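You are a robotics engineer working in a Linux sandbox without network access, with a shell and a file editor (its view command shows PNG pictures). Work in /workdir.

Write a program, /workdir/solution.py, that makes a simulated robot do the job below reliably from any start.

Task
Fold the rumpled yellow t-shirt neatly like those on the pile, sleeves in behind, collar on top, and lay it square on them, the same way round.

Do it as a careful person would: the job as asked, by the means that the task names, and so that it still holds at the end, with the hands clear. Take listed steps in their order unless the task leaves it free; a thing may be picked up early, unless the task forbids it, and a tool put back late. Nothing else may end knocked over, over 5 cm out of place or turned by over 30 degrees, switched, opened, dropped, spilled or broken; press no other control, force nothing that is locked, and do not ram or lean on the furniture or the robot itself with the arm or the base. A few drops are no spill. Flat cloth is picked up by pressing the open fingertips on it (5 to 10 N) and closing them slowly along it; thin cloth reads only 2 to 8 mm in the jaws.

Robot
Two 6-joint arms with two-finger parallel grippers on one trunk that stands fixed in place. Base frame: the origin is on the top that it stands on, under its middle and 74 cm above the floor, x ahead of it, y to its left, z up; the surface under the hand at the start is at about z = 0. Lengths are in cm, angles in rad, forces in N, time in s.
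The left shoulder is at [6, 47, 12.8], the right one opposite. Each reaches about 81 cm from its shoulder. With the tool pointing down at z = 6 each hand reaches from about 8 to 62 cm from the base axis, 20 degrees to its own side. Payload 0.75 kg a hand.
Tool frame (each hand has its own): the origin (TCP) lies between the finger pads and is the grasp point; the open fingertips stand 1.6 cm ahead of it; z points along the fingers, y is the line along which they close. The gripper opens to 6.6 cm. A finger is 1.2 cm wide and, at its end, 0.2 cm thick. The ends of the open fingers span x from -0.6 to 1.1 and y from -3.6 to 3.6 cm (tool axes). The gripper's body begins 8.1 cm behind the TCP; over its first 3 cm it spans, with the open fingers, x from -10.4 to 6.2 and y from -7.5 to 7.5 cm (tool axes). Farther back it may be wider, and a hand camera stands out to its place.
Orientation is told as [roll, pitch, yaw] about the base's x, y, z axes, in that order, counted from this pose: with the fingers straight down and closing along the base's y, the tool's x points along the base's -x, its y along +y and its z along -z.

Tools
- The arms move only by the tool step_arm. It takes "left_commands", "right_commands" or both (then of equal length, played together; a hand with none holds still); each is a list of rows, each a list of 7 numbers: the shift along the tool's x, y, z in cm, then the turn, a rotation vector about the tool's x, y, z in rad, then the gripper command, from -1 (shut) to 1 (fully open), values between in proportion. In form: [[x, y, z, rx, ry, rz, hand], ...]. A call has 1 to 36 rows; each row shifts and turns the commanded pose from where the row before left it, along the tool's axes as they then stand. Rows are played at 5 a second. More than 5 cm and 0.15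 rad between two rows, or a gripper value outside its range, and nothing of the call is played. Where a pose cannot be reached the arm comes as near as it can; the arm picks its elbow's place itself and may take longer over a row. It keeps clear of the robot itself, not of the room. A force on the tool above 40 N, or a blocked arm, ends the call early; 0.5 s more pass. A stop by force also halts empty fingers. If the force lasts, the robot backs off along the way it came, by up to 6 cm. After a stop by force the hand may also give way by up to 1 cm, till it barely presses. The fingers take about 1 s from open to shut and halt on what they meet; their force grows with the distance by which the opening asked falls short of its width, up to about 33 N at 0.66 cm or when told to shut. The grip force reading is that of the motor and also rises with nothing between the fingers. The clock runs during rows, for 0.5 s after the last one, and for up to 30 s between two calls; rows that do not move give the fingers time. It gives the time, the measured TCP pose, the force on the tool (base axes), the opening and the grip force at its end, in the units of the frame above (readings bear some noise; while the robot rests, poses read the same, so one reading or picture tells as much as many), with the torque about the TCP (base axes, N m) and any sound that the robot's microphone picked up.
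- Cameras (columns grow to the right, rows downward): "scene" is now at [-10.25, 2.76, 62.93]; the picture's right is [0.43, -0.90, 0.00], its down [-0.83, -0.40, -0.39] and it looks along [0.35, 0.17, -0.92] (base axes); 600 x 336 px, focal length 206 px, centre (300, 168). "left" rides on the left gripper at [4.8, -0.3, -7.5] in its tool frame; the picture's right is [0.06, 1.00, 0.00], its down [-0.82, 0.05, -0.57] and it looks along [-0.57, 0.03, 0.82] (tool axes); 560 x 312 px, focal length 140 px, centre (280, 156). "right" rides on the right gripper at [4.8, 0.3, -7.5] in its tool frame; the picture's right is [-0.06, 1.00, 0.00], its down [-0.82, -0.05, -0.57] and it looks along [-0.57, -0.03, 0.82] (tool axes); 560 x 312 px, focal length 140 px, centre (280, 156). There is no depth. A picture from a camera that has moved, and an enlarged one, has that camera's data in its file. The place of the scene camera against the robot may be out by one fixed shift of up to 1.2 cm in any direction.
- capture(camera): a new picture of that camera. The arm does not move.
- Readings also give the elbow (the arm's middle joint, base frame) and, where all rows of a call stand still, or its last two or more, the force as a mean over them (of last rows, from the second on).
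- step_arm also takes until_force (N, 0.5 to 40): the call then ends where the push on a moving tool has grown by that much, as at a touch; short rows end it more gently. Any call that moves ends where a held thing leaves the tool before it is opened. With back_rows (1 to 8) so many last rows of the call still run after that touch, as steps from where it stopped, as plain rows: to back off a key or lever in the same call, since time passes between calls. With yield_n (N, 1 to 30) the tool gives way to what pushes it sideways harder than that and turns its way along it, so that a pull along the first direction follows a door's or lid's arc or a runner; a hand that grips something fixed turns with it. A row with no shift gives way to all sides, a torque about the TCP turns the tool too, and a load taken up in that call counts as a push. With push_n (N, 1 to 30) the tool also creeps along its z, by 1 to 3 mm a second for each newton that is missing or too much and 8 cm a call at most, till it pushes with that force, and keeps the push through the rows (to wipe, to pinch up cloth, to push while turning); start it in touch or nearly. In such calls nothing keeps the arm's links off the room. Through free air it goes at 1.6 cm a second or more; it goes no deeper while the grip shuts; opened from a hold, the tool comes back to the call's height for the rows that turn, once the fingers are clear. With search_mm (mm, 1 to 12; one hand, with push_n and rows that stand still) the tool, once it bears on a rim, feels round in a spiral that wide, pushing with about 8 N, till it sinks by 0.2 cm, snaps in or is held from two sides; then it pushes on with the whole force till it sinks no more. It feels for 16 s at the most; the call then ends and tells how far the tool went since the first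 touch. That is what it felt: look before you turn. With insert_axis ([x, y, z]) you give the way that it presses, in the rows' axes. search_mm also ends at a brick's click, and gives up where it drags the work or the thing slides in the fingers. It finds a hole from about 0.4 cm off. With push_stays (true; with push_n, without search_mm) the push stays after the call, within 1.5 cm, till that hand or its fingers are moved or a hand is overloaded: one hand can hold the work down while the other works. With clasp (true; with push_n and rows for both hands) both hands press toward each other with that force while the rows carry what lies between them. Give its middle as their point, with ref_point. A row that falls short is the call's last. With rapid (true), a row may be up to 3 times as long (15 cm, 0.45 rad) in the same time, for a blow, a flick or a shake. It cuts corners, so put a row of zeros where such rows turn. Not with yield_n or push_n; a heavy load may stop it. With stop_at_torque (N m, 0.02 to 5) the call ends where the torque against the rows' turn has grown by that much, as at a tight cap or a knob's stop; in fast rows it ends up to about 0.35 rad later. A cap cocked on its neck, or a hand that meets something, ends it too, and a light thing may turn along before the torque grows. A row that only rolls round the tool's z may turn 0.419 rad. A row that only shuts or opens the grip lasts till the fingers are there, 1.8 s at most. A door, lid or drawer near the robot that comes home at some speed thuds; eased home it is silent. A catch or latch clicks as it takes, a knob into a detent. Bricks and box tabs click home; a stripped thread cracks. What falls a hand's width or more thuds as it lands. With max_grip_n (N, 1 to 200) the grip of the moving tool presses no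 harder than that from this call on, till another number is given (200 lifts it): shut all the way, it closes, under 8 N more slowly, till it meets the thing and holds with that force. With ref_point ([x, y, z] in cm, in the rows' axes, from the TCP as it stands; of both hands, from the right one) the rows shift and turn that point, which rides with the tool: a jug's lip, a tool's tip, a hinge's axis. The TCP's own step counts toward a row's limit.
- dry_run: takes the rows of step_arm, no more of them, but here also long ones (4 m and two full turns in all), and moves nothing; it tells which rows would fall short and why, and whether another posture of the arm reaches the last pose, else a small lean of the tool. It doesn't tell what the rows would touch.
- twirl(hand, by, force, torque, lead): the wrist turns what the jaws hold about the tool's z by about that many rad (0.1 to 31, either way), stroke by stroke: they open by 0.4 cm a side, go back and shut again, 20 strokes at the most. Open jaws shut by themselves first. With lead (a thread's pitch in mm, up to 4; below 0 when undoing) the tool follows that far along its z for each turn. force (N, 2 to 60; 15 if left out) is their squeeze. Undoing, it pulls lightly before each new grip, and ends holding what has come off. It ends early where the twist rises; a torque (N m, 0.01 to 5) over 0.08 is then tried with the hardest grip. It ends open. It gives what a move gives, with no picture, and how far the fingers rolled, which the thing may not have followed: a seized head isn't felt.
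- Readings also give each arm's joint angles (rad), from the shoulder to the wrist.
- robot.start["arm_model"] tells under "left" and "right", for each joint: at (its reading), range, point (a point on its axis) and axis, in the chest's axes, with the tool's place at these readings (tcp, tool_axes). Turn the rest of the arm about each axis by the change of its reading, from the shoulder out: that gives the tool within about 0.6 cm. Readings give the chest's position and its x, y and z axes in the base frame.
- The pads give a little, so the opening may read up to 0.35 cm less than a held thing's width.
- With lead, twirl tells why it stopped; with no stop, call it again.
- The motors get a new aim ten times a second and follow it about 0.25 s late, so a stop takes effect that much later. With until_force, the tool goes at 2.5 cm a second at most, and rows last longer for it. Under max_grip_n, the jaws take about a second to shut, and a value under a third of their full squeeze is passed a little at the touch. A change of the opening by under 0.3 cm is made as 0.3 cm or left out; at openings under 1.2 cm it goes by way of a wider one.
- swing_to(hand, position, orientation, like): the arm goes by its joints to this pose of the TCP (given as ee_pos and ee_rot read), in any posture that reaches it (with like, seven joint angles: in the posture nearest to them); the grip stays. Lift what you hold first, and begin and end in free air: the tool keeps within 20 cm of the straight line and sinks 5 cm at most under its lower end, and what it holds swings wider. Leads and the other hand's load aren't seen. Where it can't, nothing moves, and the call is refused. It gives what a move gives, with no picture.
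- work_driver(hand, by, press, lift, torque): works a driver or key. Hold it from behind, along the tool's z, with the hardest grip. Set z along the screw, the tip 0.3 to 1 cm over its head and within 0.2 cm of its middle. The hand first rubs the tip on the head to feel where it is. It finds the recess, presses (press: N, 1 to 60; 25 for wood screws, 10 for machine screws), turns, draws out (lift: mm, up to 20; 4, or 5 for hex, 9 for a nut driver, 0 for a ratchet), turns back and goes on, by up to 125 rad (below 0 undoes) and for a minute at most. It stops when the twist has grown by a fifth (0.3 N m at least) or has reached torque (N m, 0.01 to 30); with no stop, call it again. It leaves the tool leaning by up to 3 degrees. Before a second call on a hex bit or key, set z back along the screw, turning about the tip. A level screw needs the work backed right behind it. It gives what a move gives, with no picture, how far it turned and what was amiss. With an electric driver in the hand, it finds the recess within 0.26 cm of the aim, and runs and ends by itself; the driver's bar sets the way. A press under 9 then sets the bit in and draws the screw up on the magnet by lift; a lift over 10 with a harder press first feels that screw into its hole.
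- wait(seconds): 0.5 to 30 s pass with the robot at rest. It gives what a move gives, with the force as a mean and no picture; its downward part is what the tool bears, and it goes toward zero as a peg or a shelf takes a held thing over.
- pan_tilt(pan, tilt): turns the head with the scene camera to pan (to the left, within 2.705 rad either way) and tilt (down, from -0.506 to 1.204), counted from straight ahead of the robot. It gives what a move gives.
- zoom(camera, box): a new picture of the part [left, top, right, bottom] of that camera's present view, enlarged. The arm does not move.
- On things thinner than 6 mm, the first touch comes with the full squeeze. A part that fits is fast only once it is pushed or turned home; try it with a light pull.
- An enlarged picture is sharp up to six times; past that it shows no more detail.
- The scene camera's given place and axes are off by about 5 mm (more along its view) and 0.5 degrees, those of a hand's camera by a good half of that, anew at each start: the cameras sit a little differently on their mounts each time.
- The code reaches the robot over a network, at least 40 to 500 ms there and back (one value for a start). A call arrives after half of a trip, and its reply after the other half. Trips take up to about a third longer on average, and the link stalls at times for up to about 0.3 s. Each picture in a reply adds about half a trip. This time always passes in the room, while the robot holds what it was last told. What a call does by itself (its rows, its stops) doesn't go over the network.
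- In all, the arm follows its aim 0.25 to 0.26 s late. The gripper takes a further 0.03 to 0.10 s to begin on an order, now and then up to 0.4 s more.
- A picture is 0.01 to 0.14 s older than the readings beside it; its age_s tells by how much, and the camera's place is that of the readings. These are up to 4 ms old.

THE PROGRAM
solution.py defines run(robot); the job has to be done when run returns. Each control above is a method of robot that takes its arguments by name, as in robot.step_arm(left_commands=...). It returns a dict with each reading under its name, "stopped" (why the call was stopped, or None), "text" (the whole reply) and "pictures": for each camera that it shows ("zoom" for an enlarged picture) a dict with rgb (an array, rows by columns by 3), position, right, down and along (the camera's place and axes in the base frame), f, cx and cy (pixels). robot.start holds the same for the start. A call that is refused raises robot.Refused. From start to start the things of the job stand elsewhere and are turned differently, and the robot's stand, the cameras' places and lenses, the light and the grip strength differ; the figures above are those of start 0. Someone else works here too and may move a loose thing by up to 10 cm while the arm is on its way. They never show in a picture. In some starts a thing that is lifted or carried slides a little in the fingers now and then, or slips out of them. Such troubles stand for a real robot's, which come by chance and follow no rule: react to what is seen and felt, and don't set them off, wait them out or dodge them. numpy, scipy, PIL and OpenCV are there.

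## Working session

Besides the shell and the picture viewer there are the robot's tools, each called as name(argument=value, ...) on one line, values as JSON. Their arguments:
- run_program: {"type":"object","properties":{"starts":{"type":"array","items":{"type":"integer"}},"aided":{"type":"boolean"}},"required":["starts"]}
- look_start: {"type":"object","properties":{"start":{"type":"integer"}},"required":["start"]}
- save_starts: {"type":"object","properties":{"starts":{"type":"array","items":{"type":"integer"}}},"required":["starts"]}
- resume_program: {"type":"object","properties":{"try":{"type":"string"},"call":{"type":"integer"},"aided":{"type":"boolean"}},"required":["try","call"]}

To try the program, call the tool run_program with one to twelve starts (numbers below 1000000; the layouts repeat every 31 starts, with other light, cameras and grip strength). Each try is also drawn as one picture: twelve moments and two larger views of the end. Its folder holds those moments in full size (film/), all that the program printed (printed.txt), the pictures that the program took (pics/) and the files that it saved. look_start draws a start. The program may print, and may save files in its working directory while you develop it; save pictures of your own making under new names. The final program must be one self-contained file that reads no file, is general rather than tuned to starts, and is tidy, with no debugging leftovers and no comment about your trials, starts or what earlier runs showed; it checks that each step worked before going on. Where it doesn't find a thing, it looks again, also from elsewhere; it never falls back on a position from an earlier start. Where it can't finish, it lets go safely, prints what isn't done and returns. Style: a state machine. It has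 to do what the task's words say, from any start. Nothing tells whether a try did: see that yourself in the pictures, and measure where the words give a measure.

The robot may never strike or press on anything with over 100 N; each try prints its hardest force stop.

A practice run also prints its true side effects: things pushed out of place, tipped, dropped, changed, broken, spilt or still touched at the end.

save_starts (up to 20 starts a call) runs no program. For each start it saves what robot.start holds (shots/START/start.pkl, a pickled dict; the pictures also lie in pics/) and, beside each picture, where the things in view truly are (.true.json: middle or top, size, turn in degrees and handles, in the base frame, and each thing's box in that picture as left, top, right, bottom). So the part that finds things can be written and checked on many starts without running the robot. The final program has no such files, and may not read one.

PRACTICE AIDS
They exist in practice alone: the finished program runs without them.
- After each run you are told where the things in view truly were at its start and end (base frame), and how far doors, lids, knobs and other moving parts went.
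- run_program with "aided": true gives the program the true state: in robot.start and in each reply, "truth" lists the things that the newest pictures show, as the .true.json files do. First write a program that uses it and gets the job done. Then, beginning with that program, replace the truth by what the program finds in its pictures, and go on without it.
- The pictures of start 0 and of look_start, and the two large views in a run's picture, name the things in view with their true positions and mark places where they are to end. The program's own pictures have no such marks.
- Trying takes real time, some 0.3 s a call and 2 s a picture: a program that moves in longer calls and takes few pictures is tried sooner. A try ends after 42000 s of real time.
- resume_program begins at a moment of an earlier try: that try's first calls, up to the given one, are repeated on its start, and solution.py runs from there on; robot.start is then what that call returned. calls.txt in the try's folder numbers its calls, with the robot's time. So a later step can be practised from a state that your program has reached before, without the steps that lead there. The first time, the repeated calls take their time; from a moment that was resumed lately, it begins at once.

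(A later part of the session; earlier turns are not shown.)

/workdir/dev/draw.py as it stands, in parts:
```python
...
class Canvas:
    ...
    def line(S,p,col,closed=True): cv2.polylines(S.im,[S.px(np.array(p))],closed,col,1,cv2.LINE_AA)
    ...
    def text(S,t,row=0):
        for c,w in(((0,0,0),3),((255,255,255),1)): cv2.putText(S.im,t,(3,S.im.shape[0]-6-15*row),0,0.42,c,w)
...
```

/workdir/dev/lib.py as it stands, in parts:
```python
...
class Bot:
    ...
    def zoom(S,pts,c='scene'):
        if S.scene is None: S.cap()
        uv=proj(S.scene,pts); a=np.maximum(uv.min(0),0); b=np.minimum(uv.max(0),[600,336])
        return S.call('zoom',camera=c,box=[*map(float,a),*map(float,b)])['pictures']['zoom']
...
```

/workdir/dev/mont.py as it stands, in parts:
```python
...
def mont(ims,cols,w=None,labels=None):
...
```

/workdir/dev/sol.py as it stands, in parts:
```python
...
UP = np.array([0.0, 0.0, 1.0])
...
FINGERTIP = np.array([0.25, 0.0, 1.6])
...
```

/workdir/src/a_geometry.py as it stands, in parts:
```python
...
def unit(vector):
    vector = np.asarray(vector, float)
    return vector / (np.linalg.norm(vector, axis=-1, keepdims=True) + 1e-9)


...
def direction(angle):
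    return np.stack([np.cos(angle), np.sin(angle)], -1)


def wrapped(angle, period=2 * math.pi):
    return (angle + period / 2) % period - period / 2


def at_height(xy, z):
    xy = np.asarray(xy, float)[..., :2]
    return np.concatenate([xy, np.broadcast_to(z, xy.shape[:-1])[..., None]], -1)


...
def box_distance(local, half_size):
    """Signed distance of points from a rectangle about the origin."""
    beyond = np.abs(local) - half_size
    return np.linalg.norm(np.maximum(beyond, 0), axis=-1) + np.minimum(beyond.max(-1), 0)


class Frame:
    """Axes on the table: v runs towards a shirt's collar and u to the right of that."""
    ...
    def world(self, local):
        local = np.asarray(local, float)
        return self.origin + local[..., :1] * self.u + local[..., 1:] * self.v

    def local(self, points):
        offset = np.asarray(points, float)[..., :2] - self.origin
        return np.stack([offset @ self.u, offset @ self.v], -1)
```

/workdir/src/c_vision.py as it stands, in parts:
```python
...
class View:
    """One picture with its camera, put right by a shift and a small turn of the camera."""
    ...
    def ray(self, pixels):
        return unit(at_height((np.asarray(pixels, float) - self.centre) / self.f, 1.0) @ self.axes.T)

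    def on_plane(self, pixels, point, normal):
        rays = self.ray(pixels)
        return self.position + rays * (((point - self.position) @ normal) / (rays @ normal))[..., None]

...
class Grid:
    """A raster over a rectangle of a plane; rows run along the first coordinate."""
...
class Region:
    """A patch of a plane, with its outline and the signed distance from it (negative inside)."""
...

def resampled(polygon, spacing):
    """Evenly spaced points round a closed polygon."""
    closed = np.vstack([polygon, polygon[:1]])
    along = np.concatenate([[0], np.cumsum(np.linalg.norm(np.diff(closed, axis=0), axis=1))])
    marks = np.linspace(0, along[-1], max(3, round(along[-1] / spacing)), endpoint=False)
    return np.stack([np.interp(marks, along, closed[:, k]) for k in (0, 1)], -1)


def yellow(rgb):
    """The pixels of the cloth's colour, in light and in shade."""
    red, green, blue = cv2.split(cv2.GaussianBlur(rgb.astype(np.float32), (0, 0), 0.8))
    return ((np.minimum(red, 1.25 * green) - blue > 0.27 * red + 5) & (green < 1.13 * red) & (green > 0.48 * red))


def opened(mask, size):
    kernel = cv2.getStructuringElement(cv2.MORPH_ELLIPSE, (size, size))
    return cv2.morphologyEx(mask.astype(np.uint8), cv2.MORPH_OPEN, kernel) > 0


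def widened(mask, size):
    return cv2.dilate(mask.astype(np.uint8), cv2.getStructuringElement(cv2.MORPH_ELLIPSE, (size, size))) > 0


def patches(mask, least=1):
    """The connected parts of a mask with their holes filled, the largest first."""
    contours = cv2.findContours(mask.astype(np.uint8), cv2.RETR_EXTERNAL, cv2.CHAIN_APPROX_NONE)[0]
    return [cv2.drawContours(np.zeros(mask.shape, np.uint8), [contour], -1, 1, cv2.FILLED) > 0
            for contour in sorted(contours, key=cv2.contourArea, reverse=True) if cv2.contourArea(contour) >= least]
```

```bash
cd /workdir; cat dev/lib.py dev/draw.py dev/build.py dev/layouts.py dev/tipcal.py dev/mont.py; cat solution.py
```

```text
import time, math, pickle, numpy as np, cv2
from scipy.spatial.transform import Rotation as Rot
R0=np.diag([-1.,1.,-1.])
SIDES=('left','right')
SH={'left':np.array([6,47,12.8]),'right':np.array([6,-47,12.8])}
def rv(v): return Rot.from_rotvec(v).as_matrix()
def rz(a): return rv([0,0,a])
def ry(a): return rv([0,a,0])
def rx(a): return rv([a,0,0])
def rpy(r): return Rot.from_euler('xyz',r).as_matrix()@R0
def lg(R): return Rot.from_matrix(R).as_rotvec()
def wrap(a): return (a+np.pi)%(2*np.pi)-np.pi
def azim(s,p): return math.atan2(p[1]-SH[s][1],p[0]-SH[s][0])
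def ori(yaw,tilt=0.): return rz(yaw)@ry(-tilt)@R0
def radial(s,p,tilt=0.,roll=0.): return ori(azim(s,p),tilt)@rz(roll)
L1,L2,L3,OFF=30.59,30.0,19.97,0.197
def ik(s,p,R):
    w=np.asarray(p)-L3*R[:,2]-SH[s]
    az=math.atan2(w[1],w[0]); r=math.hypot(w[0],w[1]); d=np.linalg.norm(w)
    c=(d*d-L1*L1-L2*L2)/(2*L1*L2)
    if abs(c)>1: return None
    e=math.acos(c); a1=math.atan2(r,w[2])-math.atan2(L2*math.sin(e),L1+L2*c)
    F=rz(az)@ry(a1+e); M=F.T@R
    q5=math.acos(np.clip(M[2,2],-1,1)); q4=math.atan2(M[1,2],M[0,2]); q6=math.atan2(M[2,1],-M[2,0])
    return np.array([az,a1-OFF,e+OFF,q4,q5,q6])
def proj(pic,P):
    d=np.asarray(P,float)-pic['position']; z=d@pic['along']
    return np.stack([pic['cx']+pic['f']*(d@pic['right'])/z, pic['cy']+pic['f']*(d@pic['down'])/z],-1)
def topdown(pic,x0,x1,y0,y1,ppc=8,z=0.):
    xs=np.arange(x1,x0,-1/ppc); ys=np.arange(y1,y0,-1/ppc)
    P=np.stack([*np.meshgrid(xs,ys,indexing='ij'),np.full((len(xs),len(ys)),z)],-1)
    uv=(proj(pic,P)-0.5).astype(np.float32)
    return cv2.remap(pic['rgb'],uv[...,0],uv[...,1],cv2.INTER_LINEAR)
class Bot:
    def __init__(S,robot):
        S.r=robot; S.last=robot.start; S.t0=time.time(); S.n=0
        S.g={s:float(np.clip(S.last[s+'_grip_width']/3.3-1,-1,1)) if S.last[s+'_grip_width']>1.5 else -1. for s in SIDES}
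        S.cmd={s:S.meas(s) for s in SIDES}
        S.scene=None
    def meas(S,s): return np.array(S.last[s+'_ee_pos'],float),rpy(S.last[s+'_ee_rot'])
    def call(S,name,**k):
        r=getattr(S.r,name)(**k); S.n+=1
        if 'left_ee_pos' in r: S.last=r
        if 'truth' in r: S.truth=r['truth']
        if r.get('stopped'): print('  STOP',name,r['stopped'])
        return r
    def shirt(S):
        for t in S.truth:
            if t['name']=='yellow t-shirt': return t
    def st(S,tag='',sides=SIDES):
        o=f'[{S.n}] {tag} t={S.last["time"]} real={time.time()-S.t0:.0f}'
        for s in sides:
            p,R=S.meas(s); cp,cR=S.cmd[s]
            o+=f' | {s[0]} p={np.round(p,1)} e={np.round(p-cp,1)} er={np.round(lg(R@cR.T),2)} F={S.last[s+"_ft_force"]} w={S.last[s+"_grip_width"]} gf={S.last[s+"_grasp_force"]}'
        print(o,flush=True)
    def play(S,paths,**opt):
        n=max(len(v) for v in paths.values())
        for i in range(0,n,36):
            k={}
            for s,path in paths.items():
                p,R=S.cmd[s]; rows=[]
                for j in range(i,min(n,i+36)):
                    q,Q,g=path[min(j,len(path)-1)]
                    rows.append([*map(float,R.T@(q-p)),*map(float,lg(R.T@Q)),float(g)]); p,R=q,Q
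                S.cmd[s]=(p,R); S.g[s]=g; k[s+'_commands']=rows
            r=S.call('step_arm',**k,**opt)
            if r['stopped']: break
        return r
    def seg(S,a,b,n):
        w=lg(a[1].T@b[1])
        return [(a[0]+(b[0]-a[0])*t,a[1]@rv(w*t),a[2]+(b[2]-a[2])*t) for t in np.arange(1,n+1)/n]
    def go(S,v=3.5,hold=0,opt={},**ways):
        cur={s:(*S.cmd[s],S.g[s]) for s in ways}; paths={s:[] for s in ways}
        for i in range(max(len(w) for w in ways.values())):
            nxt={}; n=1
            for s,w in ways.items():
                t=w[min(i,len(w)-1)]
                nxt[s]=(np.array(t[0],float),cur[s][1] if len(t)<2 or t[1] is None else t[1],t[2] if len(t)>2 else cur[s][2])
                n=max(n,math.ceil(np.linalg.norm(nxt[s][0]-cur[s][0])/v),math.ceil(np.linalg.norm(lg(cur[s][1].T@nxt[s][1]))/(0.42 if opt.get('rapid') else 0.14)))
            for s in ways: paths[s]+=S.seg(cur[s],nxt[s],n)
            cur=nxt
        for s in ways: paths[s]+=[paths[s][-1]]*hold
        return S.play(paths,**opt)
    def grip(S,n=5,opt={},**gs):
        return S.play({s:S.seg((*S.cmd[s],S.g[s]),(*S.cmd[s],g),n) for s,g in gs.items()},**opt)
    def sync(S,*ss):
        for s in ss or SIDES: S.cmd[s]=S.meas(s)
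    def cap(S,c='scene'):
        p=S.call('capture',camera=c)['pictures'][c]
        if c=='scene': S.scene=p
        return p
    def zoom(S,pts,c='scene'):
        if S.scene is None: S.cap()
        uv=proj(S.scene,pts); a=np.maximum(uv.min(0),0); b=np.minimum(uv.max(0),[600,336])
        return S.call('zoom',camera=c,box=[*map(float,a),*map(float,b)])['pictures']['zoom']
    def area(S,x0,x1,y0,y1): return S.zoom([[x,y,0] for x in (x0,x1) for y in (y0,y1)])
    def head(S,pan,tilt): S.call('pan_tilt',pan=pan,tilt=tilt); S.scene=None
def auto(s,p,tilt=0.,roll=0.):
    for t in np.arange(tilt,2.0,0.05):
        R=radial(s,p,t,roll); q=ik(s,p,R)
        if q is not None and q[2]>0.75 and q[4]<2.05: return R
    return R
def P(s,p,tilt=0.,roll=0.,g=None):
    return (np.array(p,float),auto(s,p,tilt,roll))+(() if g is None else (g,))
def other(s): return 'left' if s=='right' else 'right'
def startno():
    import os,re
    return int(re.findall(r'start(\d+)',os.getcwd())[-1])
def show(B,tag=''):
    t=B.shirt()
    print('   T',tag,t and (t['own_corners'],t['neck'],t['lies_open'],t['top_z']),flush=True)
def loadpic(f):
    import json
    d=json.load(open(f[:-4]+'.json')); p={k:(np.array(v) if isinstance(v,list) else v) for k,v in d.items()}
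    p['rgb']=cv2.imread(f)[...,::-1].copy(); return p
def gridded(im,x1,y1,ppc,step=5):
    im=im.copy()
    for k in range(0,im.shape[0],step*ppc):
        cv2.line(im,(0,k),(im.shape[1],k),(200,200,200),1); cv2.putText(im,str(x1-k//ppc),(0,k-2),0,0.4,(255,255,255),1)
    for k in range(0,im.shape[1],step*ppc):
        cv2.line(im,(k,0),(k,im.shape[0]),(200,200,200),1); cv2.putText(im,str(y1-k//ppc),(k+2,12),0,0.4,(255,255,255),1)
    return im
import numpy as np, cv2, json
from sol import *
def loadview(f,corr=np.zeros(6)):
    d=json.load(open(f[:-4]+'.json')); d['rgb']=cv2.imread(f)[...,::-1].copy(); return View(d,corr)
class Canvas:
    def __init__(S,view,c,half=32,ppc=7,z=0.4,frame=None):
        S.f=frame or Frame(c,0); S.half=half; S.ppc=ppc
        t=(np.arange(2*half*ppc)+.5)/ppc-half
        S.im=view.sample(view.rgb,at_height(S.f.world(np.stack(np.meshgrid(t,-t),-1)),z))[...,::-1].copy()
    def px(S,p): l=S.f.local(p); return np.round(np.stack([l[...,0]+S.half,S.half-l[...,1]],-1)*S.ppc-.5).astype(np.int32)
    def line(S,p,col,closed=True): cv2.polylines(S.im,[S.px(np.array(p))],closed,col,1,cv2.LINE_AA)
    def dot(S,p,col,r=3):
        for q in np.atleast_2d(S.px(np.array(p))): cv2.circle(S.im,tuple(map(int,q)),r,col,-1)
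    def text(S,t,row=0):
        for c,w in(((0,0,0),3),((255,255,255),1)): cv2.putText(S.im,t,(3,S.im.shape[0]-6-15*row),0,0.42,c,w)
    def fit(S,f,col=(0,0,255)):
        S.line(f.world(resampled(OUTLINE,0.7)),col); S.dot(f.world(NECK),col)
import glob
s=''.join(open(f).read() for f in sorted(glob.glob('/workdir/src/*.py')))
open('/workdir/dev/sol.py','w').write(s)
import json,numpy as np,cv2,sys
sys.path.insert(0,'/workdir/dev')
from lib import *
def layout(s):
    T={}
    for c in ('scene','left','right'):
        for th in json.load(open(f'/workdir/shots/{s}/pics/000_{c}.true.json'))['things']: T[th['name']+str(round(th['centre'][2]))]=th
    p=[t for t in T.values() if t['name'].startswith('folded')]
    pile=(p[0]['centre'][:2],p[0]['yaw']) if p else ([2.0,21.5],75.)
    far={1:35,3:40,10:40,18:35,23:40}.get(s)
    box=None
    if far is None:
        b=[t for t in T.values() if t['name'].startswith('lunch')]; w=[t for t in T.values() if t['name'].startswith('water')]
        box=np.array(b[0]['centre'][:2]) if b else np.array(w[0]['centre'][:2])+[0,142] if w else np.array([53,52.])
        far=round(box[0])+12
    return pile,far,box
def clearance(s,P):
    (pc,yaw),far,box=layout(s)
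    def rect(c,a,h):
        d=P-np.array(c); l=np.stack([d@[np.cos(a),np.sin(a)],d@[-np.sin(a),np.cos(a)]],-1); q=np.abs(l)-h
        return np.linalg.norm(np.maximum(q,0),axis=-1)+np.minimum(q.max(-1),0)
    d=np.minimum(rect(pc,np.radians(yaw),[9.7,11.7]),np.linalg.norm(P,axis=-1)-5)
    for y in(47,-47): d=np.minimum(d,np.minimum(np.linalg.norm(P-[6,y],axis=-1)-10.5,rect([-5,y],0,[8,7])))
    if box is not None: d=np.minimum(d,rect(box,np.radians(-78),[10.5,7]))
    return d,np.minimum(far-P[...,0],P[...,0]-(far-70))
if __name__=='__main__':
    body=np.array([(u,v) for u in(-15.3,15.3) for v in np.linspace(0,38,9)]+[(u,v) for u in np.linspace(-10,10,5) for v in (0,22,43)])
    slv=np.array([(k*u,v) for k in(-1,1) for u,v in((24.5,33),(18.8,24.5),(19,36.5),(21.6,28.8))])
    X,Y,A=np.meshgrid(np.arange(0,50,1.5),np.arange(-40,40,1.5),np.radians(np.arange(-180,180,6)),indexing='ij'); X,Y,A=X.ravel(),Y.ravel(),A.ravel()
    V=np.stack([np.cos(A),np.sin(A)],-1);U=np.stack([np.sin(A),-np.cos(A)],-1)
    def W(q): q=np.array(q,float); return np.stack([X,Y],-1)[:,None]+q[None,:,:1]*U[:,None]+(q[None,:,1:]-22)*V[:,None]
    def r(side,q): return np.linalg.norm(W(q)-SH[side][:2],axis=-1)
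    far=np.cos(A)>0; k=np.where(far,1,-1)
    lay=np.where(far,np.maximum(r('left',[(-12,39),(-12,0)]).max(1),r('right',[(12,39),(12,0)]).max(1)),np.maximum(r('left',[(12,39),(12,0)]).max(1),r('right',[(-12,39),(-12,0)]).max(1)))
    two=0
    for g in(-1,1):
        a=[(g*23,32),(-g*4,32)];b=[(g*14,1.5),(g*5,1.5)]
        two=np.maximum(two,np.minimum(np.maximum(r('left',a).max(1),r('right',b).max(1)),np.maximum(r('left',b).max(1),r('right',a).max(1))))
    for s in (1,3,10,18,23,19,21,28,29):
        ob,eb=clearance(s,W(body)); lo=np.stack([np.abs(-X*U[:,0]-Y*U[:,1])-15.3,np.abs(-X*V[:,0]-Y*V[:,1])-21.5],-1); ob=np.minimum(ob,(np.linalg.norm(np.maximum(lo,0),axis=1)+np.minimum(lo.max(1),0)-5)[:,None]); os_,es=clearance(s,W(slv))
        c=np.minimum(np.minimum(ob.min(1),eb.min(1)),np.minimum(os_.min(1),es.min(1)+2))
        o=f'{s:2d} '
        for nm,m in(('far',far),('near',~far)):
            for t,rr in(('1h',lay),('2h',np.maximum(lay,two-2))):
                sc=np.where(m,np.minimum(c,(70-rr)/1.5),-99); i=sc.argmax()
                o+=f'| {nm}{t} {sc[i]:5.1f} ({X[i]:3.0f},{Y[i]:3.0f},{np.degrees(A[i]):4.0f}) '
        print(o)
import sys; sys.path.insert(0,'/workdir/dev')
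from lib import *; from mont import mont
def unproj(pic,uv,z):
    d=pic['along']+pic['right']*(uv[0]-pic['cx'])/pic['f']+pic['down']*(uv[1]-pic['cy'])/pic['f']
    return pic['position']+d*(z-pic['position'][2])/d[2]
def findtip(pic,p,R):
    im=cv2.GaussianBlur(pic['rgb'].astype(np.float32),(0,0),1.5)
    mx=im.max(2); sat=(mx-im.min(2))/(mx+10)
    dark=((sat<0.3)&(mx<110)).astype(np.uint8)
    dark=cv2.morphologyEx(dark,cv2.MORPH_OPEN,np.ones((3,3)))
    tip=p+R@[0.25,0,1.6]; u=proj(pic,tip); b=proj(pic,tip-4*R[:,2]); ppc=pic['f']/np.linalg.norm(tip-pic['position'])
    d=(u-b)/np.linalg.norm(u-b)
    n,lab,st,_=cv2.connectedComponentsWithStats(dark); k=1+st[1:,4].argmax()
    v,w=np.nonzero(lab==k); q=np.stack([w,v],1)+.5; q=q[np.linalg.norm(q-u,axis=1)<3.5*ppc]
    a=q@d; m=q[a>a.max()-0.35*ppc].mean(0); m=m+d*(a.max()-m@d)
    return m,tip
if __name__=='__main__':
    ims=[]
    for s in [0, 1, 2, 5, 10, 13, 18, 19, 23, 25, 28, 30]:
        D=pickle.load(open(f'runs/006_start{s}/D.pkl','rb')); o=f'{s:2d} '
        for k in (0,4,1,5):
            sd,p,R,pic=D['tips'][k]; m,tip=findtip(pic,p,R); e=unproj(pic,m,tip[2])-tip
            o+=f'| {sd[0]}({tip[0]:.0f},{tip[1]:3.0f}) {e[0]:5.1f} {e[1]:5.1f} '
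            im=pic['rgb'][...,::-1].copy(); cv2.circle(im,tuple(m.astype(int)),3,(0,0,255),-1); ims.append(im[88:248,220:380])
        print(o)
    cv2.imwrite('view/a.png',mont(ims,12,110))
import sys,cv2,numpy as np
def mont(ims,cols,w=None,labels=None):
    if w: ims=[cv2.resize(i,(w,int(round(i.shape[0]*w/i.shape[1]))),interpolation=cv2.INTER_AREA if i.shape[1]>w else cv2.INTER_CUBIC) for i in ims]
    H=max(i.shape[0] for i in ims);W=max(i.shape[1] for i in ims)
    rows=(len(ims)+cols-1)//cols
    out=np.zeros((rows*H,cols*W,3),np.uint8)
    for k,i in enumerate(ims):
        r,c=divmod(k,cols)
        out[r*H:r*H+i.shape[0],c*W:c*W+i.shape[1]]=i
        if labels:
            cv2.putText(out,str(labels[k]),(c*W+3,r*H+14),0,0.45,(0,0,0),3)
            cv2.putText(out,str(labels[k]),(c*W+3,r*H+14),0,0.45,(255,255,255),1)
    return out
if __name__=='__main__':
    out,cols,w=sys.argv[1],int(sys.argv[2]),int(sys.argv[3])
    fs=sys.argv[4:]
    cv2.imwrite(out,mont([cv2.imread(f) for f in fs],cols,w,[f[-28:] for f in fs]))
import sys; sys.path.insert(0,'/workdir/dev')
from lib import *
import layouts
def run(robot):
    sys.stdout=open('log.txt','w')
    B=Bot(robot); no=startno(); B.head(0,1.2)
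    B.go(left=[P('left',[33,47,25],g=-1)],right=[P('right',[33,-47,25],g=-1)],v=4.5)
    D={'scene':B.cap(),'tips':[],'truth':B.truth}
    for t in B.truth:
        if t['name'].startswith('folded') and t['centre'][2]>5:
            c=np.array(t['centre']); D['pile']=B.zoom([c+[a,b,1] for a in(-16,16) for b in(-16,16)]); D['pt']=t
    c=np.array(B.shirt()['centre']); D['shirt']=B.zoom([c+[a,b,0] for a in(-16,16) for b in(-16,16)])
    for pl,pr,t in (([18,28],[18,-28],.6),([45,25],[45,-25],.6),([45,25],[45,-25],.1),([45,3],[30,-35],.7),([18,-5],[30,-35],.7),([30,35],[45,-3],.7),([30,35],[18,5],.7)):
        B.go(left=[P('left',[*pl,12],t)],right=[P('right',[*pr,12],t)],v=4.5); B.st('cal')
        for s in SIDES:
            p,R=B.meas(s); tip=p+R@[0.25,0,1.6]
            D['tips'].append((s,p,R,B.zoom([tip+[a,b,0] for a in(-7,7) for b in(-7,7)])))
    B.go(left=[P('left',[33,47,25],g=0.2)],right=[P('right',[33,-47,25],g=0.2)],v=4.5)
    if no%31 not in (1,3,10,18,23):
      for s,g in (('left',[44,30]),('left',[48,5]),('right',[48,5])):
        R=auto(s,[*g,2])
        B.go(**{s:[([*g,14],R),([*g,4.5],R)]}); B.st('above',[s])
        p,R0_=B.cmd[s]
        B.play({s:[(p-[0,0,1],R,.2)]+[(p-[0,0,2],R,.2)]*5+[(p-[0,0,2],R,x) for x in(-.2,-.6,-1)]},push_n=6); B.st('pushed',[s]); print(B.last['text'].split('head pan')[1])
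        B.go(**{s:[([*g,8],R)]}); B.st('up',[s])
        B.go(**{s:[([*g,14],R,.2),P(s,[33,47 if s=='left' else -47,25])]},v=4.5); B.st('park',[s])
    pickle.dump(D,open('D.pkl','wb')); sys.stdout.flush()
```

View /workdir/start0/pics/000_scene.png

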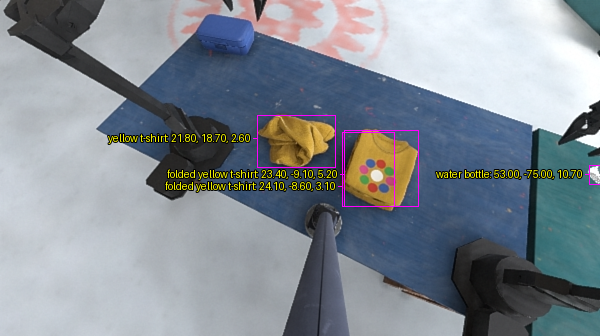

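```bash
cd /workdir; ls runs/005_start12 runs/005_start12/pics runs/006_start0; cat runs/005_start12/calls.txt | cut -c1-160; cat runs/005_start12/printed.txt | cut -c1-260 | head -60; cat runs/006_start0/log.txt | cut -c1-250 | tail -30
```

```text
runs/005_start12:
calls.txt
film
film.png
pics
printed.txt
solution.py

runs/005_start12/pics:
000_left.json
000_left.png
000_right.json
000_right.png
000_scene.json
000_scene.png
002_scene.json
002_scene.png
009_scene.json
009_scene.png
011_right.json
011_right.png
012_scene.json
012_scene.png
014_right.json
014_right.png
016_scene.json
016_scene.png
018_scene.json
018_scene.png
024_scene.json
024_scene.png
025_zoom.json
025_zoom.png

runs/006_start0:
D.pkl
calls.txt
film
film.png
log.txt
pics
printed.txt
solution.py
1 1.6 s pan_tilt
2 1.8 s capture
3 5.0 s step_arm
4 8.3 s step_arm
5 12.5 s step_arm
6 14.1 s pan_tilt
7 14.3 s capture
8 16.4 s step_arm
9 16.6 s capture
10 16.9 s capture
11 18.5 s step_arm
12 18.7 s capture
13 20.5 s step_arm
14 20.7 s capture
15 23.9 s step_arm
16 24.1 s capture
17 28.3 s step_arm
18 30.9 s step_arm
19 34.0 s step_arm
20 35.6 s pan_tilt
21 35.9 s capture
22 36.1 s zoom
   T  ([[18.6, 19.3, 0.1], [17.7, 26.0, 0.1], [17.1, 30.1, 0.5], [20.4, 11.3, 0.1]], [21.7, 31.2, 0.1], 0.24, 7.3)
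[3] down t=5.0 real=20 | l p=[20.6 12.1  2. ] e=[ 0.5 -0.2  1. ] er=[-0.   -0.01  0.  ] F=[-0.4, 1.0, 20.7] w=6.59 gf=0.2
[4] shut t=8.3 real=107 | l p=[20.2 11.6  1.9] e=[ 0.2 -0.7  0.9] er=[-0.02 -0.02 -0.01] F=[-1.3, -2.3, 18.4] w=0.59 gf=16.1
[5] lift t=12.5 real=215 | l p=[34.7  7.2 61.4] e=[-0.3 -0.8 -0.6] er=[ 0.03 -0.   -0.01] F=[-5.0, 6.6, -11.4] w=0.52 gf=29.1
   T  ([[35.5, -0.1, 40.2], [27.9, 4.7, 25.7], [29.6, 10.7, 22.1], [36.0, 5.3, 62.3]], [40.1, 4.6, 41.1], 0.11, 65.2)
[8] pre t=16.4 real=313 | r p=[25.  -0.7 24.8] e=[-0.1 -0.3 -0.8] er=[-0.03 -0.01  0.  ] F=[-3.6, -4.7, -0.5] w=6.59 gf=0.2
   T  ([[35.6, -0.1, 40.2], [28.0, 4.5, 25.7], [29.6, 10.6, 22.1], [36.0, 5.3, 62.3]], [40.1, 4.6, 41.1], 0.11, 65.3)
[13] shut t=20.5 real=420 | r p=[29.6 10.4 24.2] e=[ 0.  -0.2 -0.9] er=[-0.03 -0.01 -0.  ] F=[-1.8, -9.9, 0.2] w=0.22 gf=29.1
   T  ([[35.5, 0.3, 40.1], [28.8, 7.6, 25.6], [30.8, 12.4, 22.1], [36.0, 5.3, 62.3]], [40.2, 4.7, 41.2], 0.1, 65.3)
L 37.78925773285312
[15] stretch t=23.9 real=519 | l p=[34.8 30.3 41.8] e=[-0.2 -0.6 -0.2] er=[-0.    0.01 -0.02] F=[3.2, -4.3, 5.0] w=0.52 gf=29.0 | r p=[34.6 -5.9 40.9] e=[-0.4  1.  -1.1] er=[-0.03  0.    0.02] F=[5.9, 8.3, 5.8] w=0.22 gf=28.9
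   T  ([[37.6, 13.5, 23.0], [33.2, -7.9, 43.6], [34.1, -4.5, 39.1], [37.0, 29.3, 41.4]], [35.3, 15.2, 28.9], 0.16, 45.7)
[17] laid t=28.3 real=622 | l p=[47.6 30.5  3.8] e=[-0.4 -0.4 -0.2] er=[ 0.01  0.   -0.01] F=[-5.2, 1.6, 1.1] w=0.52 gf=29.2 | r p=[47.3 -7.   3.7] e=[-0.7 -0.1 -0.3] er=[-0.02 -0.    0.02] F=[-7.9, -7.0, 0.2] w=0.22 gf=29.2
[19] clear t=34.0 real=699 | l p=[35.  46.7 24.4] e=[ 0.  -0.3 -0.6] er=[0.   0.01 0.  ] F=[1.1, -0.9, -3.9] w=6.59 gf=0.1 | r p=[ 35.2 -39.8  24.7] e=[ 0.2  0.2 -0.3] er=[-0. -0. -0.] F=[5.2, 2.0, 2.9] w=6.59 gf=0.0
   T  ([[36.4, 12.3, 0.2], [56.3, -7.0, 0.7], [47.7, -7.4, 0.2], [46.1, 31.5, 0.1]], [39.1, 15.0, 1.3], 0.32, 5.3)
[6] cal t=5.6 real=9 | l p=[18.2 27.9 12.5] e=[ 0.2 -0.1  0.5] er=[-0.   -0.01  0.01] F=[2.2, -0.2, 3.1] w=0.0 gf=23.2 | r p=[ 18.5 -28.   12.1] e=[0.5 0.  0.1] er=[-0.   -0.01 -0.01] F=[0.1, 0.2, 2.5] w=0.0 gf=24.6
[9] cal t=7.9 real=14 | l p=[44.5 25.1 11.8] e=[-0.5  0.1 -0.2] er=[ 0.01  0.01 -0.01] F=[-5.7, 3.0, -0.9] w=0.0 gf=23.7 | r p=[ 44.7 -25.1  11.9] e=[-0.3 -0.1 -0.1] er=[-0.01 -0.    0.01] F=[-6.5, -3.5, -1.2] w=0.0 gf=24.0
[12] cal t=9.5 real=17 | l p=[44.6 25.1 11.9] e=[-0.4  0.1 -0.1] er=[ 0.  0. -0.] F=[-8.1, 4.0, -2.5] w=0.0 gf=23.4 | r p=[ 45.  -25.3  11.9] e=[-0.  -0.3 -0.1] er=[-0.01 -0.   -0.  ] F=[-8.2, -3.9, -1.1] w=0.0 gf=23.7
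[15] cal t=11.3 real=20 | l p=[44.8  3.6 11.6] e=[-0.2  0.6 -0.4] er=[0.02 0.01 0.  ] F=[-6.8, 7.0, 0.2] w=0.0 gf=23.5 | r p=[ 30.4 -34.7  12.3] e=[0.4 0.3 0.3] er=[-0.  0. -0.] F=[3.9, 3.4, 2.3] w=0.0 gf=24.0
[18] cal t=13.5 real=24 | l p=[18.4 -4.7 10.9] e=[ 0.4  0.3 -1.1] er=[0.03 0.   0.  ] F=[3.0, -8.9, -0.6] w=0.0 gf=23.5 | r p=[ 30.2 -34.8  12.1] e=[0.2 0.2 0.1] er=[-0.  0. -0.] F=[2.5, 4.4, 0.8] w=0.0 gf=23.7
[21] cal t=16.6 real=30 | l p=[29.9 34.7 12. ] e=[-0.1 -0.3 -0. ] er=[-0. -0. -0.] F=[4.9, -1.2, 2.0] w=0.0 gf=23.7 | r p=[45.2 -3.6 11.3] e=[ 0.2 -0.6 -0.7] er=[-0.02  0.   -0.01] F=[-6.5, -8.3, 0.0] w=0.0 gf=24.0
[24] cal t=18.7 real=34 | l p=[29.8 34.7 12. ] e=[-0.1 -0.3 -0. ] er=[ 0.   -0.   -0.01] F=[4.1, -1.8, 1.4] w=0.0 gf=23.1 | r p=[18.4  5.1 10.6] e=[ 0.4  0.1 -1.4] er=[-0.03 -0.01 -0.  ] F=[2.5, 8.3, -1.2] w=0.0 gf=23.1
[28] above t=25.2 real=43 | l p=[44.2 30.   5.1] e=[0.2 0.  0.6] er=[-0.01 -0.    0.01] F=[1.2, -0.5, 2.9] w=3.93 gf=0.0
[29] pushed t=28.2 real=47 | l p=[43.5 28.5  1.7] e=[-0.5 -1.5 -0.8] er=[-0.02 -0.   -0.02] F=[-4.1, -4.1, 8.3] w=0.0 gf=24.5
, tilt: [0.0, 1.199]
[30] up t=29.2 real=49 | l p=[43.6 30.3  5.5] e=[-0.4  0.3 -2.5] er=[ 0.01  0.03 -0.  ] F=[-1.4, 0.6, -4.6] w=0.0 gf=24.8
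[31] park t=31.3 real=52 | l p=[33.3 47.3 23.4] e=[ 0.3  0.3 -1.6] er=[-0.01  0.    0.  ] F=[3.9, -0.3, 1.1] w=3.99 gf=0.1
[32] above t=35.4 real=61 | l p=[48.2  5.3  1.9] e=[ 0.2  0.3 -2.6] er=[0.02 0.02 0.01] F=[12.3, -11.6, 0.0] w=3.99 gf=0.0
[33] pushed t=38.4 real=66 | l p=[47.3  4.3  1.8] e=[-0.7 -0.7 -0.7] er=[-0.01  0.01 -0.02] F=[2.4, -5.7, 7.8] w=0.0 gf=25.3
, tilt: [0.0, 1.199]
[34] up t=39.4 real=68 | l p=[47.8  5.4  5.2] e=[-0.2  0.4 -2.8] er=[ 0.02  0.02 -0.  ] F=[-4.3, 2.8, -4.1] w=0.0 gf=24.5
[35] park t=42.8 real=74 | l p=[33.4 47.1 23.7] e=[ 0.4  0.1 -1.3] er=[-0.01  0.    0.  ] F=[4.9, -0.9, 3.2] w=3.99 gf=0.1
[36] above t=47.2 real=81 | r p=[48.4  4.4  3. ] e=[ 0.4 -0.6 -1.5] er=[-0.03  0.01 -0.01] F=[10.1, 12.0, -0.7] w=4.02 gf=0.1
[37] pushed t=50.2 real=87 | r p=[50.2  4.   2. ] e=[ 2.2 -1.  -0.5] er=[-0.01 -0.02 -0.03] F=[-9.4, -14.8, 7.5] w=0.0 gf=24.3
, tilt: [0.0, 1.199]
[38] up t=51.2 real=89 | r p=[48.6  4.8  4.8] e=[ 0.6 -0.2 -3.2] er=[-0.04  0.02 -0.  ] F=[-4.2, -4.6, -3.3] w=0.0 gf=24.5
[39] park t=55.0 real=96 | r p=[ 33.6 -46.1  24. ] e=[ 0.6  0.9 -1. ] er=[ 0.   -0.01 -0.  ] F=[5.7, 1.5, 3.0] w=3.93 gf=0.1
```

```bash
cd /workdir; python - <<'E'
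import sys; sys.path.insert(0,'dev')
from lib import *; from mont import mont
import glob
ims=[]
for s in (12,13,14,16):
    f=sorted(glob.glob(f'runs/005_start{s}/pics/*zoom.png'))[-1]; ims.append(cv2.imread(f))
for s in (0,13):
    D=pickle.load(open(f'runs/006_start{s}/D.pkl','rb')); ims.append(D['pile']['rgb'][...,::-1].copy())
cv2.imwrite('view/a.png',mont(ims,2,600))
E
```

```text
(no output)
```

View /workdir/view/a.png

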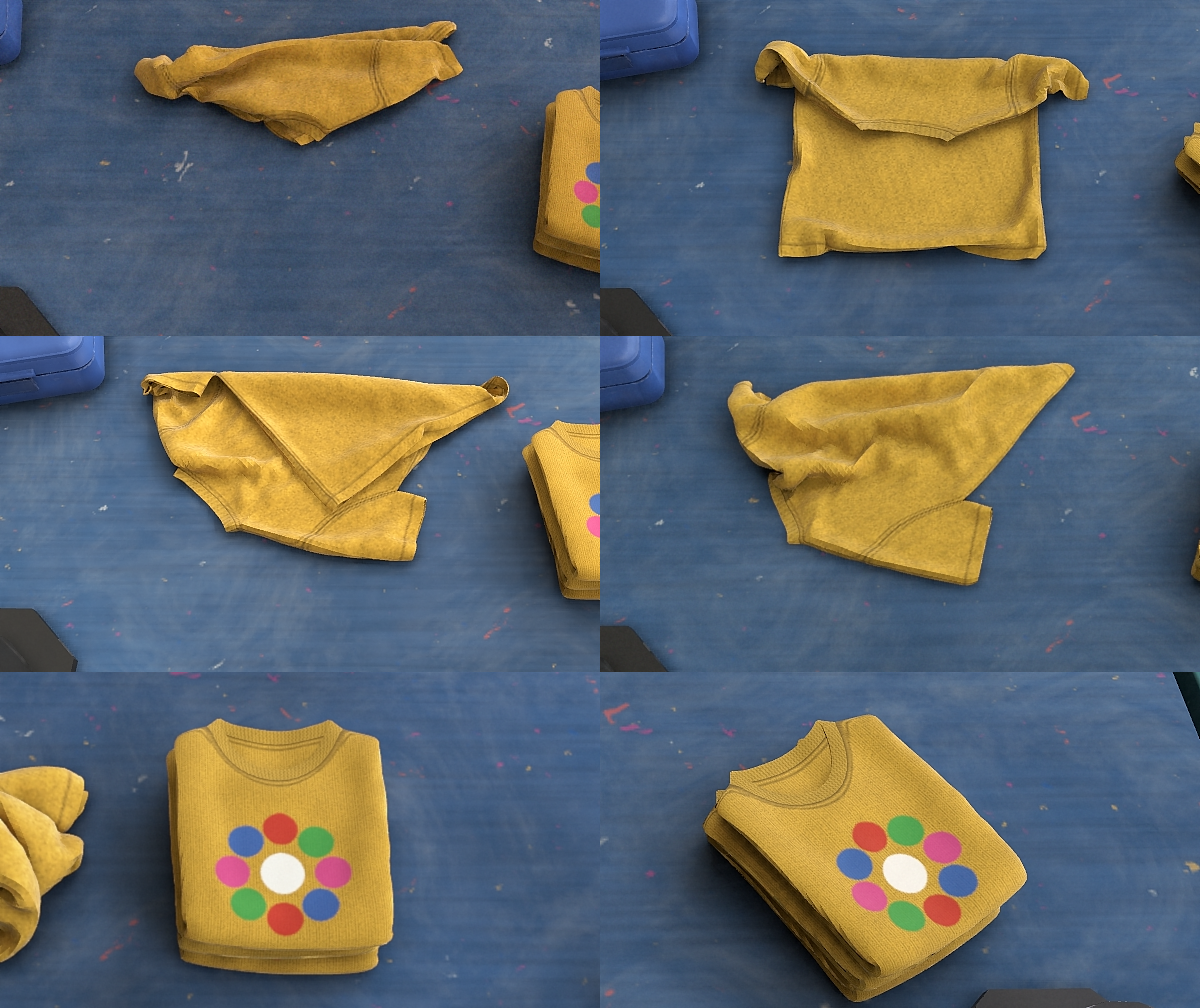

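```bash
cd /workdir; python - <<'E'
import sys; sys.path.insert(0,'dev')
from lib import *; from mont import mont
ims=[]
for k in (0,5):
  for s in [0, 1, 2, 5, 10, 13, 18, 19, 23, 25, 28, 30]:
    D=pickle.load(open(f'runs/006_start{s}/D.pkl','rb')); ims.append(D['tips'][k][3]['rgb'][48:288,180:420,::-1].copy())
a=mont(ims,8,150)
ims=[]
for s in [0, 1, 10, 13, 19, 28]:
    D=pickle.load(open(f'runs/006_start{s}/D.pkl','rb')); ims.append(D['scene']['rgb'][...,::-1].copy())
cv2.imwrite('view/a.png',np.vstack([a,mont(ims,3,400)]))
st=pickle.load(open('shots/0/start.pkl','rb')); print([ (j['range']) for j in st['arm_model']['left']['joints']] if 'joints' in st['arm_model']['left'] else st['arm_model']['left'])
E
```

```text
{'at': [0.50475, -0.2515, 0.0, 1.44199, 0.0, 1.9703, 0.5037], 'range': [[-3.05433, 3.05433], [-1.81514, 1.22173], [0.0, 0.0], [0.03491, 3.10669], [-3.05433, 3.05433], [-1.8326, 2.19911], [-3.05433, 3.05433]], 'point': [[6.0, 47.0, -4.8], [6.0, 47.0, 0.0], [6.0, 47.0, 0.0], [4.51, 47.82, 30.54], [20.77, 38.84, 37.97], [28.89, 34.35, 41.68], [28.72, 34.45, 31.21]], 'axis': [[0.0, 0.0, -1.0], [0.4837, 0.8753, 0.0], [0.0, 0.0, 0.0], [0.4837, 0.8753, 0.0], [-0.8127, 0.4491, -0.3713], [0.4836, 0.8753, 0.0], [0.0168, -0.0093, 0.9998]], 'slides': [False, False, False, False, False, False, False], 'tcp': [28.57, 34.54, 21.71], 'tool_axes': [[-0.9999, 0.0003, 0.016], [0.0005, 1.0, 0.0093], [-0.016, 0.0093, -0.9998]]}
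```

View /workdir/view/a.png

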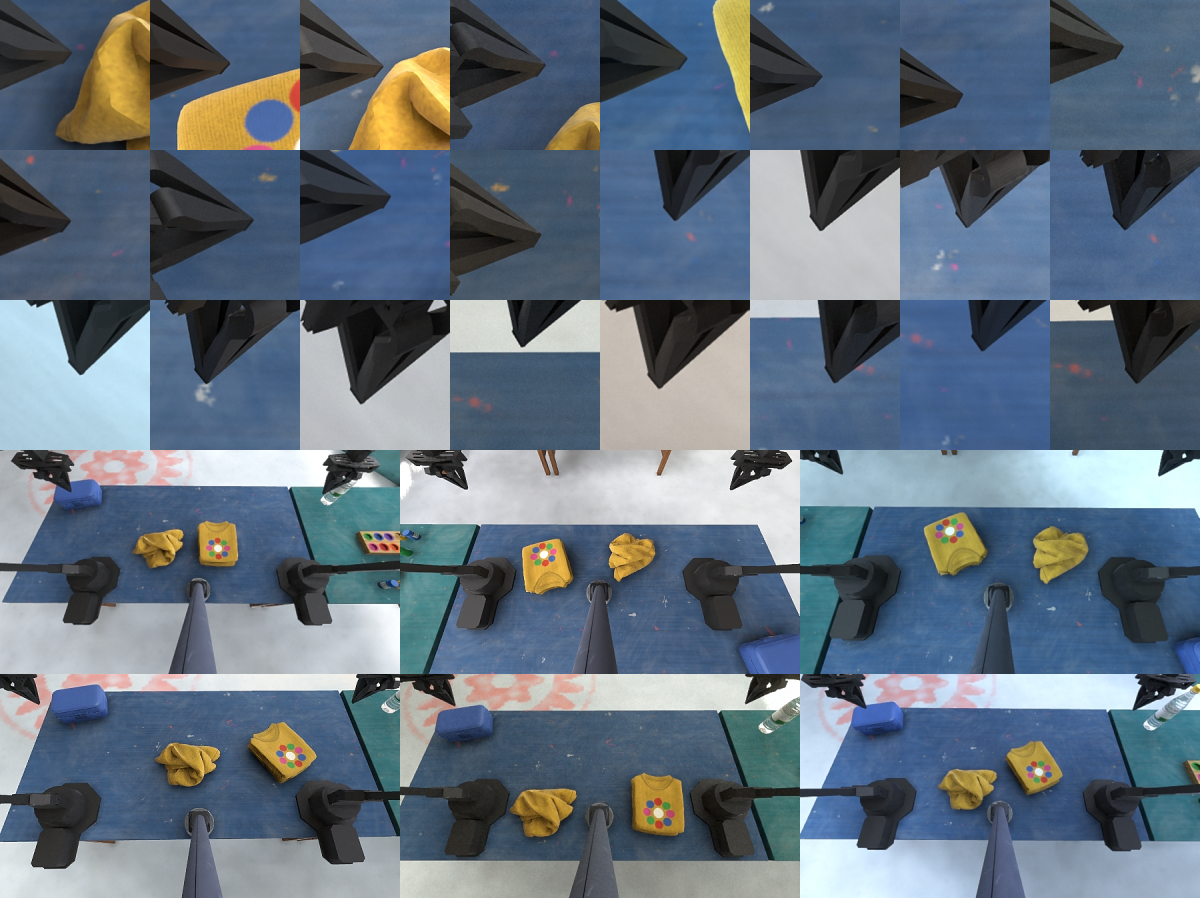

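```bash
cd /workdir; cat > src/e_room.py <<'E'


# ---------------------------------------------------------------- the camera, the pile and the table

TABLE_GRID = Grid((-30, -70), (75, 70), 2)
CLOTH_HEIGHT = 0.5


def fingertip_pixel(view, backdrop, point, axes):
    """Where the end of the shut fingers shows against the backdrop, or None."""
    tip = point + axes @ FINGERTIP
    expected = view.pixel(tip)
    along = unit(expected - view.pixel(tip - 4 * axes[:, 2]))
    per_cm = view.f / np.linalg.norm(tip - view.position)
    pixels = np.stack(np.indices(view.rgb.shape[:2])[::-1], -1) + 0.5
    before = backdrop.sample(backdrop.rgb, view.position + 50 * view.ray(pixels))
    ratio = ((cv2.GaussianBlur(view.rgb, (0, 0), 1.5) + 8.0) / (before + 8.0)).min(-1)
    ratio = np.clip(200 * ratio, 0, 200).astype(np.uint8)
    near = np.linalg.norm(pixels - expected, axis=-1) < 5 * per_cm
    if near.sum() < 100:
        return None
    limit = cv2.threshold(ratio[near], 0, 1, cv2.THRESH_OTSU)[0]
    fingers = patches(opened(near & (ratio <= limit), 5), per_cm ** 2)
    if not fingers:
        return None
    found = pixels[fingers[0]]
    reach = found @ along
    end = found[reach > reach.max() - 0.35 * per_cm].mean(0)
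    end += along * (reach.max() - end @ along)
    return end if np.linalg.norm(end - expected) < 4 * per_cm else None


def camera_correction(sightings):
    """The shift and turn of the scene camera that best explain (picture, point, pixel) sightings."""
    def residuals(correction):
        misses = []
        for picture, point, pixel in sightings:
            view = View(picture, correction)
            misses.append((view.pixel(point) - pixel) * np.linalg.norm(point - view.position) / view.f / 0.35)
        return np.concatenate(misses)

    spread = np.array([1.0, 1.0, 1.0, 0.012, 0.012, 0.012])
    best = least_squares(lambda x: np.concatenate([residuals(x * spread), x]), np.zeros(6),
                         loss="soft_l1", f_scale=1.5).x * spread
    return best, float(np.median(np.linalg.norm(residuals(best).reshape(-1, 2), axis=1)) * 0.35)


class Pile:
    """The stack of folded shirts; its frame lies in the middle of the top one."""

    HALF_SIZE = np.array([9.2, 11.2])
    HEIGHT = 6.2

    def __init__(self, frame):
        self.frame = frame

    def corners(self, margin=0.0, height=HEIGHT):
        ring = self.frame.world(np.array([(1, 1), (-1, 1), (-1, -1), (1, -1)]) * (self.HALF_SIZE + margin))
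        return np.vstack([at_height(ring, height), at_height(ring, 0.0)])

    def distance(self, points):
        return box_distance(self.frame.local(points), self.HALF_SIZE + 0.5)


def top_of_pile(view):
    """The yellow patches at the pile's height that bear a print: (cloth, print) pairs of regions."""
    grid = Grid(TABLE_GRID.low, (75, 70), 5)
    cloth = view.sample(255 * yellow(view.rgb).astype(np.uint8), at_height(grid.points(), Pile.HEIGHT)) > 127
    colours = view.sample(view.rgb, at_height(grid.points(), Pile.HEIGHT))
    found = []
    for patch in patches(cloth, 200 * grid.per_cm ** 2):
        marks = opened(patch & ~cloth & (colours.max(-1) > 0.4 * np.median(colours[patch & cloth][:, 0])), 7)
        marks = patches(widened(marks, 9), 35 * grid.per_cm ** 2)
        if marks:
            found.append((Region(grid, patch), Region(grid, marks[0])))
    return sorted(found, key=lambda pair: -pair[1].area)


def fit_pile(view, cloth, mark):
    """Fits the pile's box to its silhouette, with the print in the half away from the collar."""
    def rim(frame):
        pixels = view.pixel(Pile(frame).corners(-0.6)).astype(np.float32)
        hull = view.on_plane(cv2.convexHull(pixels)[:, 0], Pile.HEIGHT * UP, UP)[:, :2]
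        hull = hull[np.linalg.norm(hull - np.roll(hull, 1, 0), axis=1) > 0]
        return resampled(hull, 1.0, 80)

    def residuals(values):
        frame = Frame(values[:2], values[2] / 10)
        return np.concatenate([cloth.distance(rim(frame)) + 0.6, (frame.local(mark.centre) - (0, -5)) * (4, 1)])

    starts = [np.array([*(mark.centre + 5 * direction(angle)), 10 * angle]) for angle in np.radians(np.arange(0, 360, 15))]
    starts.sort(key=lambda values: np.minimum(np.abs(residuals(values)), 3).sum())
    best = min((least_squares(residuals, start, loss="cauchy", f_scale=0.6, diff_step=1e-3) for start in starts[:3]),
               key=lambda result: result.cost)
    return Pile(Frame(best.x[:2], wrapped(best.x[2] / 10))), float(np.median(np.abs(best.fun)))


class Table:
    """How far a point is from the table's edge and from the things that stand on it."""

    def __init__(self, view):
        points = TABLE_GRID.points()
        colours = view.sample(cv2.GaussianBlur(view.rgb, (0, 0), 1.0), at_height(points, 0.0)) + 6.0
        cloth = widened(view.sample(255 * yellow(view.rgb).astype(np.uint8), at_height(points, 0.0)) > 0, 7)
        tone = np.log(colours)
        sample = np.median(tone[widened(cloth, 15) & ~cloth], axis=0)
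        change = tone - sample
        light = change.mean(-1)
        hue = np.linalg.norm(change - light[..., None], axis=-1)
        alike = (light < 0.6) & (light > -1.2) & (hue < 0.17 - 0.3 * np.minimum(light, 0))
        self.debug = (colours, light, hue)
        top = patches(opened(alike | cloth, 7))[0]
        self.top = top
E
python - <<'E'
import re
s=open('/workdir/src/c_vision.py').read()
s=s.replace('''def resampled(polygon, spacing):
    """Evenly spaced points round a closed polygon."""''','''def resampled(polygon, spacing, count=None):
    """Evenly spaced points round a closed polygon."""''').replace("max(3, round(along[-1] / spacing))","count or max(3, round(along[-1] / spacing))")
open('/workdir/src/c_vision.py','w').write(s)
E
python dev/build.py; cat > dev/t_cal.py <<'E'
import sys,pickle,time; sys.path.insert(0,'/workdir/dev')
from draw import *; from mont import mont
ims=[];CORR={}
for s in [0, 1, 2, 5, 10, 13, 18, 19, 23, 25, 28, 30]:
    D=pickle.load(open(f'runs/006_start{s}/D.pkl','rb')); bg=View(D['scene']); S=[]
    for k in (0,1,4,5):
        sd,p,R,pic=D['tips'][k]; m=fingertip_pixel(View(pic),bg,p,R)
        if m is not None: S.append((pic,p+R@FINGERTIP,m))
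    c,e=camera_correction(S); CORR[s]=c; o=f'{s:2d} n={len(S)} {np.round(c[:3],1)} {np.round(np.degrees(c[3:]),1)} e={e:.2f}'
    t0=time.time()
    for v in (View(D['scene'],c),)+((View(D['pile'],c),) if 'pile' in D else ()):
        T=top_of_pile(v); pile,err=fit_pile(v,*T[0]); o+=f' | {len(T)} a={T[0][1].area:.0f} err={err:.2f} m={np.round(pile.frame.local(T[0][1].centre),1)}'
        if 'pt' in D:
            t=D['pt']; o+=f" d={np.round(pile.frame.local(t['centre'][:2]),1)} {np.degrees(wrapped(np.radians(t['yaw']+90)-pile.frame.angle)):.1f}"
    print(o,f'{time.time()-t0:.1f}s')
    C=Canvas(v,pile.frame.origin,16,6,6.2,pile.frame); C.line(pile.corners()[:4],(0,0,255)); C.text(str(s)); ims.append(C.im)
pickle.dump(CORR,open('dev/corr.pkl','wb'))
cv2.imwrite('view/a.png',mont(ims,6))
E
python dev/t_cal.py
```

```text
 0 n=4 [-0.2 -0.2 -0.6] [ 0.   0.2 -0.3] e=0.37 | 1 a=109 err=0.49 m=[ 0.  -4.4] d=[0.5 0.4] -1.3 | 1 a=113 err=0.47 m=[ 0.  -4.5] d=[0.6 0.4] -1.9 0.2s
 1 n=4 [-0.2 -0.1  0.1] [ 0.2  0.1 -0.2] e=0.29 | 1 a=111 err=0.48 m=[-0. -5.] d=[ 0.5 -0.5] -1.1 | 1 a=114 err=0.54 m=[-0.  -5.1] d=[ 0.5 -0.5] -1.7 0.2s
 2 n=4 [-0.7 -0.5  1.1] [-0.2  0.   0.3] e=0.21 | 1 a=111 err=0.51 m=[ 0.1 -4.3] d=[-0.4  1.3] 1.4 | 1 a=115 err=0.53 m=[ 0.1 -4.3] d=[-0.4  1.4] 1.0 0.2s
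 5 n=4 [-0.5  0.1  0.7] [ 0.1 -0.1  0.1] e=0.23 | 1 a=112 err=0.83 m=[-0. -4.] d=[0.3 0.8] -2.6 | 1 a=114 err=0.85 m=[-0.  -4.2] d=[0.3 0.6] -2.0 0.2s
10 n=4 [-0.4 -0.   0.2] [-0.  -0.  -0.3] e=0.23 | 1 a=115 err=0.47 m=[ 0.  -5.3] d=[-0.  -0.7] -0.7 | 1 a=117 err=0.51 m=[-0.  -5.2] d=[-0.  -0.6] -0.6 0.2s
13 n=4 [ 0.2 -0.4  0.2] [0.2 0.3 0.4] e=0.27 | 1 a=109 err=0.86 m=[-0. -4.] d=[0.4 0.6] -3.2 | 1 a=111 err=0.84 m=[-0.  -4.2] d=[0.3 0.5] -2.9 0.2s
18 n=4 [ 1.2 -0.5 -0. ] [0.3 0.3 0. ] e=0.23 | 1 a=112 err=0.54 m=[-0.1 -4.6] d=[-0.  0.] 0.4 | 1 a=114 err=0.62 m=[-0.  -4.7] d=[ 0.1 -0.1] -0.4 0.2s
19 n=4 [-0.6 -0.3 -0.6] [-0.2  0.   0.1] e=0.24 | 1 a=112 err=0.47 m=[-0.  -4.1] d=[-0.   0.9] 0.5 | 1 a=114 err=0.51 m=[-0. -4.] d=[0.  0.9] -0.6 0.2s
23 n=4 [-0.1 -0.5  0.1] [0.4 0.2 0.1] e=0.34 | 1 a=108 err=0.37 m=[ 0.  -4.8] d=[ 0.4 -0.2] -2.1 | 1 a=114 err=0.40 m=[ 0.  -5.1] d=[ 0.4 -0.5] -1.2 0.2s
25 n=4 [0.  0.5 0.6] [-0.  -0.2 -0.2] e=0.21 | 1 a=112 err=0.85 m=[-0.  -4.1] d=[0.1 0.8] -1.1 | 1 a=115 err=0.80 m=[ 0.  -4.2] d=[0.1 0.7] 0.3 0.2s
28 n=4 [-0.7  0.3 -0. ] [-0.5  0.  -0.3] e=0.14 | 1 a=113 err=0.86 m=[ 0.  -4.3] d=[0.6 0.3] -0.6 | 1 a=115 err=0.79 m=[ 0.  -4.3] d=[0.6 0.3] -0.8 0.2s
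30 n=4 [ 0.5  0.2 -0.1] [ 0.4 -0.4  0.7] e=0.32 | 1 a=110 err=0.49 m=[ 0.  -4.3] d=[0.2 0.5] 0.3 | 1 a=112 err=0.54 m=[-0.  -4.4] d=[0.3 0.4] -0.5 0.2s
```

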